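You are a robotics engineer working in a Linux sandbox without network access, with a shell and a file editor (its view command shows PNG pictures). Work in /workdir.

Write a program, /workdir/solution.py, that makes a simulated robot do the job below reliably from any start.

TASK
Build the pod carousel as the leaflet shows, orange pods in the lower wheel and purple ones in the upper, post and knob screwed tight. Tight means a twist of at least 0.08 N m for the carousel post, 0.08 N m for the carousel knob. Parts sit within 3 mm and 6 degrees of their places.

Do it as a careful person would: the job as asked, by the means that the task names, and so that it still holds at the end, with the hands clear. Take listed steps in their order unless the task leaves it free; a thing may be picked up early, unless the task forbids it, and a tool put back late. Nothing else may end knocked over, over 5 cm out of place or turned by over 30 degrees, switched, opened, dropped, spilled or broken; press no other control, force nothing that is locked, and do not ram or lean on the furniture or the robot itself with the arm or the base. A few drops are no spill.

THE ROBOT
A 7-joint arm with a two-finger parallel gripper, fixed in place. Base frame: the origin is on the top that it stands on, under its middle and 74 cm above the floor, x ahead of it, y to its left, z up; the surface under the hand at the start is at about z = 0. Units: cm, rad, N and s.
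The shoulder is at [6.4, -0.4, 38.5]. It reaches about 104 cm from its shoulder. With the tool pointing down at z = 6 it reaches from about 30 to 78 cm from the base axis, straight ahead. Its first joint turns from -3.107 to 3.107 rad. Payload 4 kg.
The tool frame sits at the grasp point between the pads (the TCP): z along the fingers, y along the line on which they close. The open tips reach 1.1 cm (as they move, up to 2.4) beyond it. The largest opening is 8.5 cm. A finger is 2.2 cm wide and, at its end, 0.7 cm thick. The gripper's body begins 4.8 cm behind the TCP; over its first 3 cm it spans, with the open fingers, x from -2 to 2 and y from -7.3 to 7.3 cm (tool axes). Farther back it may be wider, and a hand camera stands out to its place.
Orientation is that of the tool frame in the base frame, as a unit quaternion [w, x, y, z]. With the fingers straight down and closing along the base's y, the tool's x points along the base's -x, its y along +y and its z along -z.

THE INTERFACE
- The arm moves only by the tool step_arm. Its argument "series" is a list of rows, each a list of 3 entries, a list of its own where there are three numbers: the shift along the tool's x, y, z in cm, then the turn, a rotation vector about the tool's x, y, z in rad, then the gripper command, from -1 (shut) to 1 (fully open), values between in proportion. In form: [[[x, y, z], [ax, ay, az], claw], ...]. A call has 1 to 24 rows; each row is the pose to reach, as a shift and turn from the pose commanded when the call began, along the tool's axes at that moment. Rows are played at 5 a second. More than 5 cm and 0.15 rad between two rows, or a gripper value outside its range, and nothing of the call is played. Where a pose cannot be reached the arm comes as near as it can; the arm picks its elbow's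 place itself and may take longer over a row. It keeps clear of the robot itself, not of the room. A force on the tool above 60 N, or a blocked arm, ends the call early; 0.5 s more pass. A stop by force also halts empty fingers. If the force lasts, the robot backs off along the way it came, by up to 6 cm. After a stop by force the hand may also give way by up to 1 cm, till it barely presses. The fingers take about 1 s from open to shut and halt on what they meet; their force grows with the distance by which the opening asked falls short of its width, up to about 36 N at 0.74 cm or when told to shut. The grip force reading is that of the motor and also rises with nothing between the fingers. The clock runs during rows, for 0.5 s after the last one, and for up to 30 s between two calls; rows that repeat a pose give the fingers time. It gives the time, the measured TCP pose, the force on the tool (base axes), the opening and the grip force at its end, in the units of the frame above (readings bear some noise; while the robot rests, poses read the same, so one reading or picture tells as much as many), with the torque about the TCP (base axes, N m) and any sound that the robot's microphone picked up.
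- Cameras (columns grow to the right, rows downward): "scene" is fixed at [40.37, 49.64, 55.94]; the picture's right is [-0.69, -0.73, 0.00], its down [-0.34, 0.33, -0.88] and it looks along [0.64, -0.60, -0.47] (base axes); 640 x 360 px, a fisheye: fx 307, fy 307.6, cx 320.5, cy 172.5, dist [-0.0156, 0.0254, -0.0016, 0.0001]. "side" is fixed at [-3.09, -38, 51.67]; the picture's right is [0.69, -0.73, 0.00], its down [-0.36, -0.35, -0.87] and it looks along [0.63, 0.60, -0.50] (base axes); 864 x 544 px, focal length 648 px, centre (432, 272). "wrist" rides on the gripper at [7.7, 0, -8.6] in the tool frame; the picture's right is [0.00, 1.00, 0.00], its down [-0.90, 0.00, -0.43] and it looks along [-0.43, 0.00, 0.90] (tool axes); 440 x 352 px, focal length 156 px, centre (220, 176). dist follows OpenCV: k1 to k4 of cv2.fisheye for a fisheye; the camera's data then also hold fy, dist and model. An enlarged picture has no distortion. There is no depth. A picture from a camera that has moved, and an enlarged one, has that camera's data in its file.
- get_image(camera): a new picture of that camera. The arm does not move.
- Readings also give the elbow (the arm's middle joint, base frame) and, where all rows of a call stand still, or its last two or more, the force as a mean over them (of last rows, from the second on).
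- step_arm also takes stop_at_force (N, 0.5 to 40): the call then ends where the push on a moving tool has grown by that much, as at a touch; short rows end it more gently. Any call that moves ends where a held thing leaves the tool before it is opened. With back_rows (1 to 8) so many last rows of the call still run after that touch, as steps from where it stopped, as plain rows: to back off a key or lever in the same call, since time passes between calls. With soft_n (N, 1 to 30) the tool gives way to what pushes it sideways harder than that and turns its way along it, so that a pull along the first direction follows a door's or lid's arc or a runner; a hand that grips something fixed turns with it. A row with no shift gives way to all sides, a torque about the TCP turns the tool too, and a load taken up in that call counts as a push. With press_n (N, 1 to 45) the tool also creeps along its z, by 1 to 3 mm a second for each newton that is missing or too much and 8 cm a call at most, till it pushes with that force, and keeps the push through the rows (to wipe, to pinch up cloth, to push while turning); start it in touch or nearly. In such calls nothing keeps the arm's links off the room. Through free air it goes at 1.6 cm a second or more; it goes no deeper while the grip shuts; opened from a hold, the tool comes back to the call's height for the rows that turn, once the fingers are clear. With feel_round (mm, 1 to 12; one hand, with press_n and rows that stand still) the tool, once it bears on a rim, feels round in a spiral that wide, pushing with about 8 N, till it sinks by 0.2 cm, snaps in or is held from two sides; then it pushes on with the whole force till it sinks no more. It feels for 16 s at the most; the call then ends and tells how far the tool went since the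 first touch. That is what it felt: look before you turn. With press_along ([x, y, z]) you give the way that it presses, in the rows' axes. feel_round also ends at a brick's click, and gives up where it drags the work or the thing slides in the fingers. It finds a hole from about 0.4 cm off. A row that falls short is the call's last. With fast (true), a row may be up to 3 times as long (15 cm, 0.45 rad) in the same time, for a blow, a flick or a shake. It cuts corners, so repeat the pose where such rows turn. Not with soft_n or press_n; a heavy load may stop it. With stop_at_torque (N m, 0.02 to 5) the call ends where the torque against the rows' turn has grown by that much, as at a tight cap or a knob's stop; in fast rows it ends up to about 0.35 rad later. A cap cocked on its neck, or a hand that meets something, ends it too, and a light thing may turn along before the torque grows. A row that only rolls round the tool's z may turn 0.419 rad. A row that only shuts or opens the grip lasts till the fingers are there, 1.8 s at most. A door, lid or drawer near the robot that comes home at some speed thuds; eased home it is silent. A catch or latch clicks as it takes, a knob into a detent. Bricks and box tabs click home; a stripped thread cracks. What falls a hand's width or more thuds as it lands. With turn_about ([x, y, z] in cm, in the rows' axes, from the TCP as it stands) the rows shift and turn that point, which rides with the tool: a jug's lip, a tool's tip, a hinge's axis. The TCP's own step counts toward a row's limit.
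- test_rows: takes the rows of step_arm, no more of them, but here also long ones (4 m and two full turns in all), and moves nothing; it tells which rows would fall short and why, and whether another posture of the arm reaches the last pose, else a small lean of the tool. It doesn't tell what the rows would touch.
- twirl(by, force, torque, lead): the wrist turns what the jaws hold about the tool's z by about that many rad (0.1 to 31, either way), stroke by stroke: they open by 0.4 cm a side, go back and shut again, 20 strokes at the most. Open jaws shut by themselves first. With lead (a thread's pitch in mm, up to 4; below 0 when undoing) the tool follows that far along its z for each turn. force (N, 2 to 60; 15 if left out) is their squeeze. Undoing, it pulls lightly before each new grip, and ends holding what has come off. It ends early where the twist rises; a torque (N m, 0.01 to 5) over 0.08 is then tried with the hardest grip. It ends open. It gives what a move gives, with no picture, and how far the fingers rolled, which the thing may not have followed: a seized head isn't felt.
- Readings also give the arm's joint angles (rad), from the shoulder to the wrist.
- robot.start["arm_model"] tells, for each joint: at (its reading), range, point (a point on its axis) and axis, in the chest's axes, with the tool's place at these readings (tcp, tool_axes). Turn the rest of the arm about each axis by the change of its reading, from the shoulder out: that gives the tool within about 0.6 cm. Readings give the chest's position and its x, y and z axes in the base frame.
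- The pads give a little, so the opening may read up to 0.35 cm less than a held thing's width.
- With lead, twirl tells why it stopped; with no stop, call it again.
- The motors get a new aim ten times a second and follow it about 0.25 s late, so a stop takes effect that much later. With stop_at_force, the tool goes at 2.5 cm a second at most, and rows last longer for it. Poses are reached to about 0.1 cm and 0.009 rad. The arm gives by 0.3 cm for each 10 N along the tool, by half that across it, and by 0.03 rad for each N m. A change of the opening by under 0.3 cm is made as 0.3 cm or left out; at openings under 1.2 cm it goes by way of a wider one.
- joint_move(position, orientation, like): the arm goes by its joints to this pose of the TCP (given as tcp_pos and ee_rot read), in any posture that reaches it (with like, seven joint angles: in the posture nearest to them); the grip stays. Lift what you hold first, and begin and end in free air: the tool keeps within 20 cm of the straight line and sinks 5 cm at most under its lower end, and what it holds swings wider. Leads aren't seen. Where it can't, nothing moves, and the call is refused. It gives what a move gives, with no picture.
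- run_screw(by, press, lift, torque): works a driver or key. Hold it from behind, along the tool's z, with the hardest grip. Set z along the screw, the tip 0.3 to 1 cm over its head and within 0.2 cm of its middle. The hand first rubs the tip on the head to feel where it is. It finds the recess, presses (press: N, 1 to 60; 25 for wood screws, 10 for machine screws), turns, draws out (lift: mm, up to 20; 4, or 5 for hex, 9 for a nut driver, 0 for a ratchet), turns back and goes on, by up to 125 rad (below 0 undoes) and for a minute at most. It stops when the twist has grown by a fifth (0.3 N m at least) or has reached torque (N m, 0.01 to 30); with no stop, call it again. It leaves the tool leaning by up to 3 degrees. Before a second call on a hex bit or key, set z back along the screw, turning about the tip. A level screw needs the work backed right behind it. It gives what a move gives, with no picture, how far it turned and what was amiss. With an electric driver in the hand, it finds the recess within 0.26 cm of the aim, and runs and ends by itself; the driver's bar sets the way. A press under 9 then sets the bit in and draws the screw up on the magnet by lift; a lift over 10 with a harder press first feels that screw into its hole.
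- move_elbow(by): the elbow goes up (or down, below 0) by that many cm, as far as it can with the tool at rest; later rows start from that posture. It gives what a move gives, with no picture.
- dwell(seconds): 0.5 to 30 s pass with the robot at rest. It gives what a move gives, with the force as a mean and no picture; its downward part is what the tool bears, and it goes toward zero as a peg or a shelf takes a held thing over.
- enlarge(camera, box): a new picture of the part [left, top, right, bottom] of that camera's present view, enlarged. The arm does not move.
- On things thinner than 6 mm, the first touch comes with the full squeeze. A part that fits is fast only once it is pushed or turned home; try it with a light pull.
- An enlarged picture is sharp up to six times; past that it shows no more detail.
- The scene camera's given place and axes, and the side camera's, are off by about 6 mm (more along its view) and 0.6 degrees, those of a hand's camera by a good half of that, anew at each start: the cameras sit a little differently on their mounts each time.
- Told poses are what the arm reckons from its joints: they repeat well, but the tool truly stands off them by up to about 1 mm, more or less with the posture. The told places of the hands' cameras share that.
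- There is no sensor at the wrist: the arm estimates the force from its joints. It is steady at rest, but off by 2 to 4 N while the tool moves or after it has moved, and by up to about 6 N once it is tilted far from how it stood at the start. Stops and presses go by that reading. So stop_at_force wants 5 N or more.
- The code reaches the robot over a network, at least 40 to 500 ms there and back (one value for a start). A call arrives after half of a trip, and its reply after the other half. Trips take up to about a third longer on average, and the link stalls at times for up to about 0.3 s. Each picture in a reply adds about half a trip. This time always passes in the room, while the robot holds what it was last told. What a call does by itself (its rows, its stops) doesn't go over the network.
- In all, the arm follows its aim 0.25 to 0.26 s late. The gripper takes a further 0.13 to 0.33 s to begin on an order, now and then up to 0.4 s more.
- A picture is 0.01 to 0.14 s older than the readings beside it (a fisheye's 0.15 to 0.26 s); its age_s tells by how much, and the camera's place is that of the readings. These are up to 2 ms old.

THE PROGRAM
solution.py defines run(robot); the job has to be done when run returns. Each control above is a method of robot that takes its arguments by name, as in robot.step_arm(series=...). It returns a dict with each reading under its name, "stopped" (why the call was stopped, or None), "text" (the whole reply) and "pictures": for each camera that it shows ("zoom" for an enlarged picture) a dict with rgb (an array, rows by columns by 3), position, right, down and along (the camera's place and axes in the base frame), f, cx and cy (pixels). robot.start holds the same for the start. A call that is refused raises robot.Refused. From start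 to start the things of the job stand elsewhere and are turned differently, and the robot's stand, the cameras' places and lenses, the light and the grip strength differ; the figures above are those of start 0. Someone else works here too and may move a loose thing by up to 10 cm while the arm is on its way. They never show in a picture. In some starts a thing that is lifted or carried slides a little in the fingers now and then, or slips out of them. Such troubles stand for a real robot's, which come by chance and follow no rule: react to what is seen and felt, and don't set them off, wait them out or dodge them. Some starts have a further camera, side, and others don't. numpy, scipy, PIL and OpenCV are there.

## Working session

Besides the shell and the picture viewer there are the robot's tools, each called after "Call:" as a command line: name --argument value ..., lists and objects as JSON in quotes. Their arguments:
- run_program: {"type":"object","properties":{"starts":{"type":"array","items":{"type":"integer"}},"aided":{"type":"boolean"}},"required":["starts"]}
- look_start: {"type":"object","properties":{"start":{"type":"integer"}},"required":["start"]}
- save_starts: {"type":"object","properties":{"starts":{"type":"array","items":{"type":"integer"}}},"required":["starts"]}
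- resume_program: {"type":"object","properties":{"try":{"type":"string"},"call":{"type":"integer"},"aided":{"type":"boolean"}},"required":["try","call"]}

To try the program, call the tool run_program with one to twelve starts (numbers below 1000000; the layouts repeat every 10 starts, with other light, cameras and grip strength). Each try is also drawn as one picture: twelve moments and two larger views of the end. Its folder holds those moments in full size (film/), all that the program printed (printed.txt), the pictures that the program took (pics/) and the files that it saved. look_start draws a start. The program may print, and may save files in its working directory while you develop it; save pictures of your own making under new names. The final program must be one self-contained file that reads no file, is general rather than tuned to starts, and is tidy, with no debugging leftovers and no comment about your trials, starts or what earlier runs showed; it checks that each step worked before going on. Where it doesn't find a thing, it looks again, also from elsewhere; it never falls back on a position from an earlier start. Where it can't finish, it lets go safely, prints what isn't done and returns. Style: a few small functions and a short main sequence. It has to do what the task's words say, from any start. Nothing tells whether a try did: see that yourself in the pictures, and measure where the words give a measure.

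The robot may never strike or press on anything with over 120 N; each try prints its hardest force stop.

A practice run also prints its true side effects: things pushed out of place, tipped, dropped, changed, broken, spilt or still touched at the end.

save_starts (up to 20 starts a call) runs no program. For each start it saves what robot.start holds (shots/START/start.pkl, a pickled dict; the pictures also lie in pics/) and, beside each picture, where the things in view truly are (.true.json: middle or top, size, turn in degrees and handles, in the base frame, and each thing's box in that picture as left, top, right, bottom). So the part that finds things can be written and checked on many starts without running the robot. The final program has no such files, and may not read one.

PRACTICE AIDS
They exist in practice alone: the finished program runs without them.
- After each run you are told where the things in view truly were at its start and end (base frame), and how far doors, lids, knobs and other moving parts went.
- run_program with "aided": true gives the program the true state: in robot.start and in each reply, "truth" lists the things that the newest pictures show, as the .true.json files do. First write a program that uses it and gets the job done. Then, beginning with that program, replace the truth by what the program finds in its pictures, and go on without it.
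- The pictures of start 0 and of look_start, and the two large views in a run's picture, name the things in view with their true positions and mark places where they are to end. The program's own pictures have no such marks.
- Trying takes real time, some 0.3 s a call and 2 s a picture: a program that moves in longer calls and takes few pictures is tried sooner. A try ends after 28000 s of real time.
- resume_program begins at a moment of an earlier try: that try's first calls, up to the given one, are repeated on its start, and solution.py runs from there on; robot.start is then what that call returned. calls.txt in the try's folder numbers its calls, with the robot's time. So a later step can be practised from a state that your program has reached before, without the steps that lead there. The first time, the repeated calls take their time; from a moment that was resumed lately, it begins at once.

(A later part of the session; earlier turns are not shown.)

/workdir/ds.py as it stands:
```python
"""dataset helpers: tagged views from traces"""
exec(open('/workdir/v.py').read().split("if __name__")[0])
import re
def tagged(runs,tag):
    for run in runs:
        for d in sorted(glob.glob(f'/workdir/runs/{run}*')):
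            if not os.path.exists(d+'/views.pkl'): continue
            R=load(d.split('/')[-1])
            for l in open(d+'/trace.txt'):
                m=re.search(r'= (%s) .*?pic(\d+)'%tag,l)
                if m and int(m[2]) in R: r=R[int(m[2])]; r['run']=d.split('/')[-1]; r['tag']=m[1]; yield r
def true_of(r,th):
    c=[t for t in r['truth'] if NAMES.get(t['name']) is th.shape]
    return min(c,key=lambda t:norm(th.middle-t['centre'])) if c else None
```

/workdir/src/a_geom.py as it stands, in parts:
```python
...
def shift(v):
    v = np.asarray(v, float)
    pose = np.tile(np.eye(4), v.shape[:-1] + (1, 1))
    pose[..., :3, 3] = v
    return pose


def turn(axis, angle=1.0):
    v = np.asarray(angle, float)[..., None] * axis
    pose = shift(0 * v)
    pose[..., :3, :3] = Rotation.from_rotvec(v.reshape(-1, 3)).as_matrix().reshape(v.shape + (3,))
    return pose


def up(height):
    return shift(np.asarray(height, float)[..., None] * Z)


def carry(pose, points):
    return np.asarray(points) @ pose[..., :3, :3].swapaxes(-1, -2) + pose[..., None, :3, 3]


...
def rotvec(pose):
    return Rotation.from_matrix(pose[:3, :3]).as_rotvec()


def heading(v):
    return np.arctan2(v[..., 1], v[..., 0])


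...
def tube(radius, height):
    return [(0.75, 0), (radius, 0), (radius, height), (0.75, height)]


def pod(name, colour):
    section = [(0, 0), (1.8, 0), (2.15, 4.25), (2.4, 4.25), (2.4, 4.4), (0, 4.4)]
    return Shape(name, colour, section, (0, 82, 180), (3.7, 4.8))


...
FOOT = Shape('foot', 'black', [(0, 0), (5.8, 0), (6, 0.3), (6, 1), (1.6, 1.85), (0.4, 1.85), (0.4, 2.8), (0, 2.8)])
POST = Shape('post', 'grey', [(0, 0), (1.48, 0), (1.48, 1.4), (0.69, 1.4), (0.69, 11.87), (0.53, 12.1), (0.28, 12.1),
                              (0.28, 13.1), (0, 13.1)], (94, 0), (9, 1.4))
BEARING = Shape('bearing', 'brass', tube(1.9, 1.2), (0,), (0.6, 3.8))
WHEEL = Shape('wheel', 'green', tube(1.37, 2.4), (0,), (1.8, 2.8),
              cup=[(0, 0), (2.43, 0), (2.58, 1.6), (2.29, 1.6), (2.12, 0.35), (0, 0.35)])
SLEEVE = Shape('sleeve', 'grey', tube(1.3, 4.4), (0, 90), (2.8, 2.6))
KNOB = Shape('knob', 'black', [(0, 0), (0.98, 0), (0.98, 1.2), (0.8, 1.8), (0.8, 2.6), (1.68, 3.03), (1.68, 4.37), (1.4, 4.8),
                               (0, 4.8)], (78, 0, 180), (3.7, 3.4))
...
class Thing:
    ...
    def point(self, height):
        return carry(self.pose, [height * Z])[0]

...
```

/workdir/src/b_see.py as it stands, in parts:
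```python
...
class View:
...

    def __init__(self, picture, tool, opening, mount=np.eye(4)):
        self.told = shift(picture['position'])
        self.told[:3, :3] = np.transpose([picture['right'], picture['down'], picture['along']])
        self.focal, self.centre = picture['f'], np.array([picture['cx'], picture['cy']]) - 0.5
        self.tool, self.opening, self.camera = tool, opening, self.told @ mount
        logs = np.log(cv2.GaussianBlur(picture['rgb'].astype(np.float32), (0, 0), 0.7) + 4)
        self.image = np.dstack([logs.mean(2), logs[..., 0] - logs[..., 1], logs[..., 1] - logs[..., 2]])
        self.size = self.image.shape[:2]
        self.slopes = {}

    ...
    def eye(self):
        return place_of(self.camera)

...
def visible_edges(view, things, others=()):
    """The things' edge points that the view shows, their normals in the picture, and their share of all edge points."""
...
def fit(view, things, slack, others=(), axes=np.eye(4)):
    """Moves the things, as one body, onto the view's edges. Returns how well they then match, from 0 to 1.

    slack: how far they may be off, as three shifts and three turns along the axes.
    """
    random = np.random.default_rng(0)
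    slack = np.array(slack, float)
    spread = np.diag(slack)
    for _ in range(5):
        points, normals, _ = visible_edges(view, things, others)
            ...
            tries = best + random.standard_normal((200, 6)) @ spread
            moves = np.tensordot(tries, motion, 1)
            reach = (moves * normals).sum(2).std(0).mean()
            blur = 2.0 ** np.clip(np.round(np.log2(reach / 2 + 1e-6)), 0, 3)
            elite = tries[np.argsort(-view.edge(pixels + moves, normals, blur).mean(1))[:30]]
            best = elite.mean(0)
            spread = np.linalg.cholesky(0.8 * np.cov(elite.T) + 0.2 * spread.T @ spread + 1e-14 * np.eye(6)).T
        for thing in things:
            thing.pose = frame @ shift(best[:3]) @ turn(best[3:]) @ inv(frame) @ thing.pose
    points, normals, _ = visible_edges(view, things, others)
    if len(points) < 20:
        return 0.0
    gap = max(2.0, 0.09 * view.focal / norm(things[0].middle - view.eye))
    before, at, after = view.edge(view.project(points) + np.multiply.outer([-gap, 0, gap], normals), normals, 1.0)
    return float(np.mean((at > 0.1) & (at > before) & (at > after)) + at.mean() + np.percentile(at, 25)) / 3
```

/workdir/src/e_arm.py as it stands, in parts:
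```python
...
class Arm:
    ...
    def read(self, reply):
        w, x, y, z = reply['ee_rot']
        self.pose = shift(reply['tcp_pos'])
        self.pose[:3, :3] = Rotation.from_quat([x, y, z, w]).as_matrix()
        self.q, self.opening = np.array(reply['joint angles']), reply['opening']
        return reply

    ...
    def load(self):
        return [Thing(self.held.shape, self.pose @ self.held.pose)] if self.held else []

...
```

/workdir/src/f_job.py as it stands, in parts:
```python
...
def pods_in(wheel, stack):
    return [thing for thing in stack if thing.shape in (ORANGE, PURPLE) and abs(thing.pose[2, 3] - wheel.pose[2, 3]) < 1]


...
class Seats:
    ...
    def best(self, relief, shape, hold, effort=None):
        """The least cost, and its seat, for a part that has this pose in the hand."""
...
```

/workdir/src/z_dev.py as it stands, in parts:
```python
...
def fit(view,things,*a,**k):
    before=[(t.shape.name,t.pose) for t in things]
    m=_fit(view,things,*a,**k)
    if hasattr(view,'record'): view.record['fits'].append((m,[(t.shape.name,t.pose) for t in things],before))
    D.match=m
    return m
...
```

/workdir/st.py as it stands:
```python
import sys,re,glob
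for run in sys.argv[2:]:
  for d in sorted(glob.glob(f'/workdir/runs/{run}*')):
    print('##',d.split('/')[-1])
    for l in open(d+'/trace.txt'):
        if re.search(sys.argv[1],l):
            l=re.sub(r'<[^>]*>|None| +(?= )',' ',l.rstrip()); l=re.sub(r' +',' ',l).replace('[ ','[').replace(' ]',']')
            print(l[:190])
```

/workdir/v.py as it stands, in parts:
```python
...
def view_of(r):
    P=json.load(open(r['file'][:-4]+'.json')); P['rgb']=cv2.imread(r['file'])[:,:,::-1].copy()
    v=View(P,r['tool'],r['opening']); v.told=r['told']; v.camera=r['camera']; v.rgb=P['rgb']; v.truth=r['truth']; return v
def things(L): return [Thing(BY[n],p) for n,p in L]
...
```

```bash
cd /workdir && python - <<'EOF'
p='/workdir/src/a_geom.py'; s=open(p).read()
s=s.replace("[(0, 0), (1.8, 0), (2.15, 4.25), (2.4, 4.25), (2.4, 4.4), (0, 4.4)]","[(0, 0), (1.82, 0), (2.28, 4.32), (2.52, 4.32), (2.52, 4.42), (0, 4.42)]")
s=s.replace("""(0.69, 11.87), (0.53, 12.1), (0.28, 12.1),
                              (0.28, 13.1)""","""(0.69, 11.77), (0.51, 12.1), (0.26, 12.1),
                              (0.26, 13.1)""")
s=s.replace("tube(1.9, 1.2), (0,)","tube(1.88, 1.2), (0,)")
s=s.replace("tube(1.37, 2.4)","tube(1.39, 2.4)").replace("(2.43, 0), (2.58, 1.6), (2.29, 1.6), (2.12, 0.35), (0, 0.35)","(2.44, 0), (2.6, 1.62), (2.29, 1.62), (2.1, 0.37), (0, 0.37)")
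s=s.replace("[(0.75, 0), (radius, 0), (radius, height), (0.75, height)]","[(0.74, 0), (radius, 0), (radius, height), (0.74, height)]")
s=s.replace("(0.98, 0), (0.98, 1.2), (0.8, 1.8), (0.8, 2.6), (1.68, 3.03), (1.68, 4.37), (1.4, 4.8)","(1, 0), (1, 1.2), (0.83, 1.83), (0.83, 2.6), (1.68, 3.13), (1.68, 4.24), (1.41, 4.8)")
open(p,'w').write(s)
EOF
cat > tmp/t14.py <<'EOF'
exec(open('ds.py').read())
rng=np.random.default_rng(1); out={}; ims=[]
for r in tagged(sys.argv[1:],'check_hold'):
    th=things(r['load'])[0]; t=true_of(r,th)
    if t is None or norm(th.middle-t['centre'])>.4 or '009' in r['run']: continue
    v=view_of(r); T=r['tool']; p0=th.pose
    axis=T[:3,:3].T@p0[:3,2]; axes=T@turn(Y,np.arctan2(axis[0],axis[2]))
    a=Thing(th.shape,p0); ms=fit(v,[a],[.03,.03,.03,0,0.003,.01*(th.shape is WHEEL)],axes=axes)
    b=Thing(th.shape,p0); fit(v,[b],[.25,.05,.25,0,.06,.03*(th.shape is WHEEL)],axes=axes); mf=fit(v,[b],[.06,.02,.06,0,.02,.01*(th.shape is WHEEL)],axes=axes)
    d=axes[:3,:3].T@(b.point(0)-th.point(0)); ang=np.degrees(rotvec(inv(axes)@b.pose@inv(p0)@axes))[1]
    print(r['run'][-2:],r['pic'],th.shape.name[:4],'lean%3d still %.2f free %.2f d %s pitch %.1f'%(np.degrees(np.arctan2(T[2,0],-T[2,2])),ms,mf,d.round(2),ang))
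EOF
python tmp/t14.py 010
```

```text
24 26 post lean 73 still 0.46 free 0.51 d [ 0.21  0.05 -0.12] pitch -0.7
24 30 post lean  0 still 0.54 free 0.55 d [-0.13  0.01  0.4 ] pitch -1.1
24 38 bear lean-40 still 0.71 free 0.71 d [ 0.16 -0.02  0.1 ] pitch -0.4
24 44 whee lean-39 still 0.43 free 0.44 d [-0.04  0.11  0.1 ] pitch -0.2
24 50 oran lean-10 still 0.40 free 0.66 d [0.04 0.01 0.22] pitch -0.0
24 58 oran lean-20 still 0.48 free 0.56 d [-0.25  0.1   0.32] pitch 4.0
24 66 oran lean-29 still 0.56 free 0.60 d [ 0.04 -0.06  0.17] pitch -0.3
24 72 oran lean-40 still 0.55 free 0.59 d [-0.16 -0.09  0.13] pitch -0.8
24 83 slee lean -9 still 0.33 free 0.51 d [-0.17 -0.01  0.13] pitch 0.7
24 87 slee lean 70 still 0.53 free 0.63 d [0.16 0.08 0.07] pitch 0.3
24 93 slee lean-29 still 0.47 free 0.49 d [-0.2  -0.03  0.1 ] pitch 0.8
24 95 slee lean-29 still 0.46 free 0.46 d [ 0.01 -0.    0.1 ] pitch 0.8
24 97 slee lean-29 still 0.52 free 0.38 d [-0.83  0.02  0.44] pitch 11.9
24 99 slee lean-29 still 0.52 free 0.52 d [0.04 0.05 0.1 ] pitch 0.7
24 101 slee lean-29 still 0.52 free 0.37 d [-0.71  0.01  0.35] pitch 10.0
24 103 slee lean-29 still 0.52 free 0.36 d [-0.62 -0.02  0.34] pitch 9.4
24 105 slee lean-29 still 0.44 free 0.58 d [0.06 0.07 0.14] pitch 0.4
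24 111 whee lean-19 still 0.47 free 0.49 d [-0.14  0.    0.15] pitch -0.5
24 119 purp lean  9 still 0.70 free 0.75 d [0.05 0.04 0.18] pitch -0.2
24 131 purp lean-10 still 0.51 free 0.60 d [-0.04  0.03  0.24] pitch -0.9
24 137 purp lean-10 still 0.54 free 0.61 d [0.14 0.03 0.1 ] pitch -0.7
24 149 knob lean 38 still 0.27 free 0.53 d [0.18 0.09 0.02] pitch -0.5
24 153 knob lean -9 still 0.63 free 0.69 d [ 0.18 -0.04  0.05] pitch -0.6
24 159 knob lean  0 still 0.56 free 0.63 d [ 0.07 -0.07  0.12] pitch -0.2
31 27 post lean-64 still 0.52 free 0.52 d [ 0.11  0.01 -0.04] pitch 0.5
31 33 post lean  0 still 0.59 free 0.59 d [-0.   -0.06  0.07] pitch -0.5
31 39 bear lean 29 still 0.78 free 0.78 d [ 0.02 -0.05 -0.06] pitch -1.6
31 41 bear lean 29 still 0.78 free 0.78 d [ 0.04 -0.03 -0.14] pitch -1.7
31 43 bear lean 29 still 0.76 free 0.75 d [ 0.04  0.   -0.03] pitch -2.1
31 45 bear lean 29 still 0.75 free 0.75 d [ 0.03 -0.04 -0.21] pitch -1.9
31 51 whee lean 40 still 0.56 free 0.57 d [ 0.01 -0.02 -0.1 ] pitch -0.6
31 57 oran lean 30 still 0.72 free 0.79 d [-0.18 -0.06 -0.06] pitch 0.5
31 63 oran lean  0 still 0.70 free 0.70 d [ 0.09  0.03 -0.06] pitch 0.3
31 69 oran lean 10 still 0.72 free 0.70 d [-0.09  0.06 -0.08] pitch -0.2
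31 75 oran lean-10 still 0.57 free 0.63 d [ 0.19  0.06 -0.14] pitch -0.3
31 81 slee lean-30 still 0.48 free 0.51 d [ 0.14 -0.06 -0.05] pitch 0.7
31 87 whee lean 20 still 0.51 free 0.52 d [-0.02  0.05 -0.05] pitch -0.9
31 95 purp lean 10 still 0.76 free 0.76 d [ 0.03  0.02 -0.08] pitch -0.2
31 101 purp lean-20 still 0.60 free 0.60 d [ 0.09 -0.02 -0.05] pitch -0.6
31 107 purp lean-19 still 0.52 free 0.52 d [ 0.06  0.05 -0.04] pitch 0.4
31 115 purp lean-30 still 0.59 free 0.60 d [ 0.14 -0.05 -0.08] pitch -0.6
31 121 knob lean 58 still 0.62 free 0.62 d [-0.2   0.09 -0.08] pitch 1.5
31 125 knob lean  0 still 0.65 free 0.65 d [ 0.09 -0.02 -0.09] pitch 0.1
```

```bash
cd /workdir && cat > tmp/t15.py <<'EOF'
exec(open('ds.py').read())
for run in sys.argv[1:]:
    R=load(run); S=[]
    for r in R.values():
        if r['step']==0 and len(r['fits'])==2 and r['fits'][-1][1][0][0]=='foot' and np.allclose(r['told'],r['camera']) and r['stack']:
            th=things(r['fits'][-1][1])[0]; S.append((r['told'],carry(inv(r['told']),[th.point(1)])[0],r['tool']))
    for w,pz in((.75,.1),(.75,9),(.4,9),(.9,9)):
        def misfit(x):
            m=[]
            for told,seen,_ in S:
                miss,way=carry(inv(told@shift(x[:3])@turn(x[3:6])),[x[6:]])[0]-seen,seen/norm(seen); m.append((miss-w*way*(miss@way))/(.001*norm(seen)))
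            return np.concatenate([*m,x[:3]/.5,x[3:6]/.007,[(x[8]-1)/pz]])
        o=least_squares(misfit,[0]*6+[*th.point(1)],loss='soft_l1'); x=o.x; sd=np.sqrt(np.diag(inv(o.jac.T@o.jac)))
        print(run,len(S),x[:3],np.degrees(x[3:6]),x[6:],'sd',sd[[0,1,2,8]],'rms %.2f'%np.std(o.fun))
EOF
python tmp/t15.py 009 010_start24 010_start31; python st.py '= lower' 010_start31 | awk '{printf "%s ",$NF}'
```

```text
009 8 [-0.007  0.023 -0.653] [-0.247  0.068 -0.178] [51.37  11.959  0.976] sd [0.068 0.066 0.057 0.051] rms 0.51
009 8 [-0.006  0.019 -0.647] [-0.251  0.066 -0.176] [51.37  11.958  0.969] sd [0.068 0.067 0.06  0.058] rms 0.51
009 8 [ 0.005 -0.008 -0.666] [-0.318  0.04  -0.167] [51.373 11.956  0.961] sd [0.06  0.064 0.057 0.059] rms 0.59
009 8 [-0.006  0.031 -0.619] [-0.21   0.069 -0.185] [51.366 11.96   0.979] sd [0.071 0.067 0.066 0.056] rms 0.46
010_start24 7 [-0.071 -0.355  0.   ] [-0.257  0.097  0.306] [39.593 -3.943  1.147] sd [0.071 0.078 0.086 0.092] rms 0.60
010_start24 7 [-0.06  -0.325 -0.053] [-0.24   0.069  0.321] [39.591 -3.948  1.214] sd [0.071 0.081 0.078 0.085] rms 0.51
010_start24 7 [-0.067 -0.302 -0.057] [-0.19   0.087  0.312] [39.594 -3.944  1.199] sd [0.059 0.078 0.078 0.085] rms 0.61
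010_start24 7 [-0.048 -0.31  -0.033] [-0.207  0.04   0.32 ] [39.584 -3.948  1.237] sd [0.077 0.083 0.08  0.088] rms 0.44
010_start31 8 [0.004 0.191 0.601] [-0.033 -0.043  0.262] [51.384 11.909  0.991] sd [0.064 0.061 0.055 0.048] rms 0.40
010_start31 8 [0.004 0.19  0.603] [-0.034 -0.043  0.263] [51.384 11.909  0.988] sd [0.064 0.062 0.058 0.054] rms 0.40
010_start31 8 [-0.022  0.189  0.591] [-0.042  0.012  0.268] [51.386 11.91   0.987] sd [0.058 0.06  0.055 0.056] rms 0.46
010_start31 8 [0.013 0.194 0.623] [-0.013 -0.064  0.26 ] [51.381 11.908  0.993] sd [0.066 0.062 0.064 0.053] rms 0.36
010_start31 -0.03 0.45 -0.05 -0.01 0.12 0.13 0.11 0.10 -0.03 -0.05 0.17 0.13 0.15 0.15 0.03 0.57 
```

```bash
cd /workdir && python - <<'EOF'
p='/workdir/src/b_see.py'; s=open(p).read()
s=s.replace("def __init__(self, picture, tool, opening, mount=np.eye(4)):","def __init__(self, picture, tool, opening, mount=np.eye(4), datum=np.eye(4)):")
s=s.replace("self.told @ mount\n","datum @ self.told @ mount\n")
s=s.replace('''            thing.pose = frame @ shift(best[:3]) @ turn(best[3:]) @ inv(frame) @ thing.pose
    points''','''            thing.pose = frame @ shift(best[:3]) @ turn(best[3:]) @ inv(frame) @ thing.pose
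    return match(view, things, others)


def match(view, things, others=()):
    """From 0 to 1: how well the things' edges lie on those of the view."""
    points''')
s=s.replace("Returns how well they then match, from 0 to 1.","Returns how well they then match.")
open(p,'w').write(s)
EOF
cat > tmp/t16.py <<'EOF'
exec(open('ds.py').read())
for r in tagged(sys.argv[1:],'sight_carousel'):
    v=view_of(r); st=things(r['stack']); load_=things(r['load']); z0=.2*('24' in r['run']); v.camera=up(-z0)@v.camera; v.tool=up(-z0)@v.tool
    for l in load_: l.pose=up(-z0)@l.pose
    t=true_of(r,st[0])
    if not t: continue
    m0=match(v,st,load_); fit(v,st,[.3,.3,0,0,0,.05],load_); ys=''
    for w in (x for x in st if x.shape is WHEEL):
        tier=[w]+pods_in(w,st); oth=load_+[x for x in st if x not in tier]; sh=visible_edges(v,tier,oth)[2]; m=fit(v,tier,[0,0,0,0,0,.05],oth); tw=true_of(r,w)
        ys+=' %+.0f(%.1f)'%((np.degrees(heading(w.pose[:3,0]))-tw['yaw']+45)%90-45,sh)
    m=fit(v,st,[.05,.05,0,0,0,0],load_); e=v.eye-st[0].point(8)
    if load_ and len(sys.argv)<2+1: pass
    new=st[-1]; mn=fit(v,[new],[.08,.08,0,0,0,0],st[:-1]+load_) if not load_ else 0
    print(r['run'][-2:],r['pic'],'H' if load_ else new.shape.name[:4],'el%d m %.2f>%.2f e %+.2f %+.2f'%(np.degrees(np.arcsin(e[2]/norm(e))),m0,m,*(st[0].middle-t['centre'])[:2]),ys,'new %.2f'%mn if mn else '',end=' | ' if load_ else '\n')
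EOF
(python tmp/t16.py 010_start24 > tmp/a.txt &); python tmp/t16.py 010_start31 | sed 's/^.*|\(.*|.*\)$/\1/' ; sleep 8; sed 's/^.*|\(.*|.*\)$/\1/' tmp/a.txt
```

```text
31 34 H el63 m 0.66>0.69 e +0.06 -0.10   | 31 35 post el84 m 0.19>0.66 e +0.05 -0.08  new 0.64
 31 46 H el85 m 0.55>0.56 e +0.04 -0.05   | 31 47 bear el74 m 0.60>0.60 e +0.01 -0.06  new 0.56
31 52 H el88 m 0.55>0.56 e -0.01 -0.03   | 31 53 whee el80 m 0.43>0.52 e +0.07 -0.05  -0(0.9) new 0.53
31 58 H el78 m 0.48>0.48 e +0.03 -0.02  -0(0.7)  | 31 59 oran el80 m 0.49>0.49 e +0.04 -0.05  -0(0.9) new 0.70
31 64 H el52 m 0.48>0.49 e +0.14 -0.05  -0(0.4)  | 31 65 oran el84 m 0.48>0.51 e +0.07 -0.08  -0(1.0) new 0.77
31 70 H el56 m 0.43>0.53 e +0.02 -0.09  -0(0.4)  | 31 71 oran el84 m 0.48>0.54 e +0.07 -0.11  -0(1.0) new 0.77
31 76 H el76 m 0.45>0.49 e +0.06 -0.10  -0(0.9)  | 31 77 oran el84 m 0.43>0.47 e +0.12 -0.08  +0(1.0) new 0.64
31 82 H el54 m 0.46>0.50 e +0.04 -0.04  -0(1.0)  | 31 83 slee el78 m 0.48>0.49 e +0.07 -0.04  +0(0.8) new 0.56
31 88 H el80 m 0.29>0.46 e -0.03 -0.09  -0(0.4)  | 31 89 whee el84 m 0.48>0.51 e -0.01 -0.14  -0(0.7) +0(1.0) new 0.53
31 96 H el83 m 0.44>0.50 e +0.00 -0.12  -0(0.7) +0(0.9)  | 31 97 purp el84 m 0.49>0.51 e +0.03 -0.06  -1(0.7) +0(1.0) new 0.77
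31 102 H el65 m 0.38>0.49 e +0.00 -0.15  +0(0.4) +0(1.0)  | 31 103 purp el84 m 0.47>0.51 e -0.01 -0.12  -0(0.7) +0(1.0) new 0.67
31 108 H el51 m 0.42>0.54 e +0.01 +0.00  +0(0.6) +0(0.6)  | 31 109 purp el78 m 0.41>0.53 e +0.05 -0.06  -0(0.7) +0(0.9) new 0.78
31 116 H el58 m 0.39>0.49 e -0.05 -0.12  -0(0.4) +0(1.0)  | 31 117 purp el78 m 0.44>0.53 e +0.03 -0.13  -0(0.7) -0(0.9) new 0.75
31 126 H el71 m 0.54>0.55 e +0.01 -0.12  -0(0.5) -0(0.7)  | 31 127 knob el84 m 0.24>0.56 e -0.01 -0.14  -0(0.4) -0(0.9) new 0.58
31 128 knob el84 m 0.54>0.54 e +0.01 -0.13  -0(0.4) -0(0.9) new 0.57
24 31 H el61 m 0.69>0.69 e -0.12 -0.05   | 24 32 post el82 m 0.41>0.61 e -0.12 -0.02  new 0.58
24 39 H el45 m 0.37>0.55 e +0.05 +0.00   | 24 40 bear el76 m 0.55>0.58 e -0.07 -0.01  new 0.62
24 45 H el47 m 0.48>0.61 e -0.00 -0.02   | 24 46 whee el76 m 0.31>0.49 e -0.03 -0.09  +0(0.8) new 0.53
24 51 H el43 m 0.52>0.54 e -0.08 -0.06  -0(0.5)  | 24 52 oran el82 m 0.45>0.52 e -0.13 -0.08  +0(1.0) new 0.71
24 59 H el37 m 0.35>0.48 e -0.02 -0.10  +0(0.7)  | 24 60 oran el76 m 0.28>0.45 e -0.07 -0.16  -0(0.9) new 0.73
24 67 H el33 m 0.43>0.50 e -0.08 -0.03  -0(0.8)  | 24 68 oran el76 m 0.37>0.46 e -0.10 -0.08  -0(0.8) new 0.79
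24 73 H el29 m 0.33>0.39 e -0.03 -0.22  -0(0.9)  | 24 74 oran el76 m 0.35>0.46 e -0.08 -0.13  -0(0.9) new 0.69
 24 106 H el53 m 0.45>0.49 e -0.03 -0.07  -0(1.0)  | 24 107 slee el76 m 0.41>0.45 e -0.03 -0.08  -0(0.8) new 0.63
24 112 H el57 m 0.45>0.46 e -0.03 -0.07  -0(0.6)  | 24 113 whee el76 m 0.28>0.43 e -0.04 -0.07  -0(0.6) +0(0.8) new 0.49
24 120 H el66 m 0.51>0.50 e -0.10 -0.03  -0(0.5) +0(0.5)  | 24 121 purp el82 m 0.35>0.45 e -0.13 -0.07  -0(0.6) +0(1.0) new 0.76
24 126 H el82 m 0.37>0.47 e -0.07 -0.05  -0(0.7) +0(0.9)  | 24 127 purp el82 m 0.43>0.44 e -0.08 -0.04  -0(0.6) +0(0.9) new 0.21
24 132 H el69 m 0.40>0.42 e -0.08 -0.04  +0(0.5) +0(1.0)  | 24 133 purp el82 m 0.45>0.45 e -0.10 +0.02  -0(0.7) +0(1.0) new 0.72
24 138 H el79 m 0.43>0.46 e -0.07 -0.10  -0(0.6) +0(0.9)  | 24 139 purp el82 m 0.47>0.49 e -0.12 -0.03  -0(0.6) +0(1.0) new 0.76
24 160 H el69 m 0.43>0.46 e -0.09 +0.03  +0(0.5) +0(0.8)  | 24 161 knob el82 m 0.17>0.43 e -0.10 -0.05  -2(0.5) -0(0.8) new 0.49
24 162 knob el82 m 0.36>0.45 e -0.14 -0.09  -0(0.5) -0(0.9) new 0.47
```

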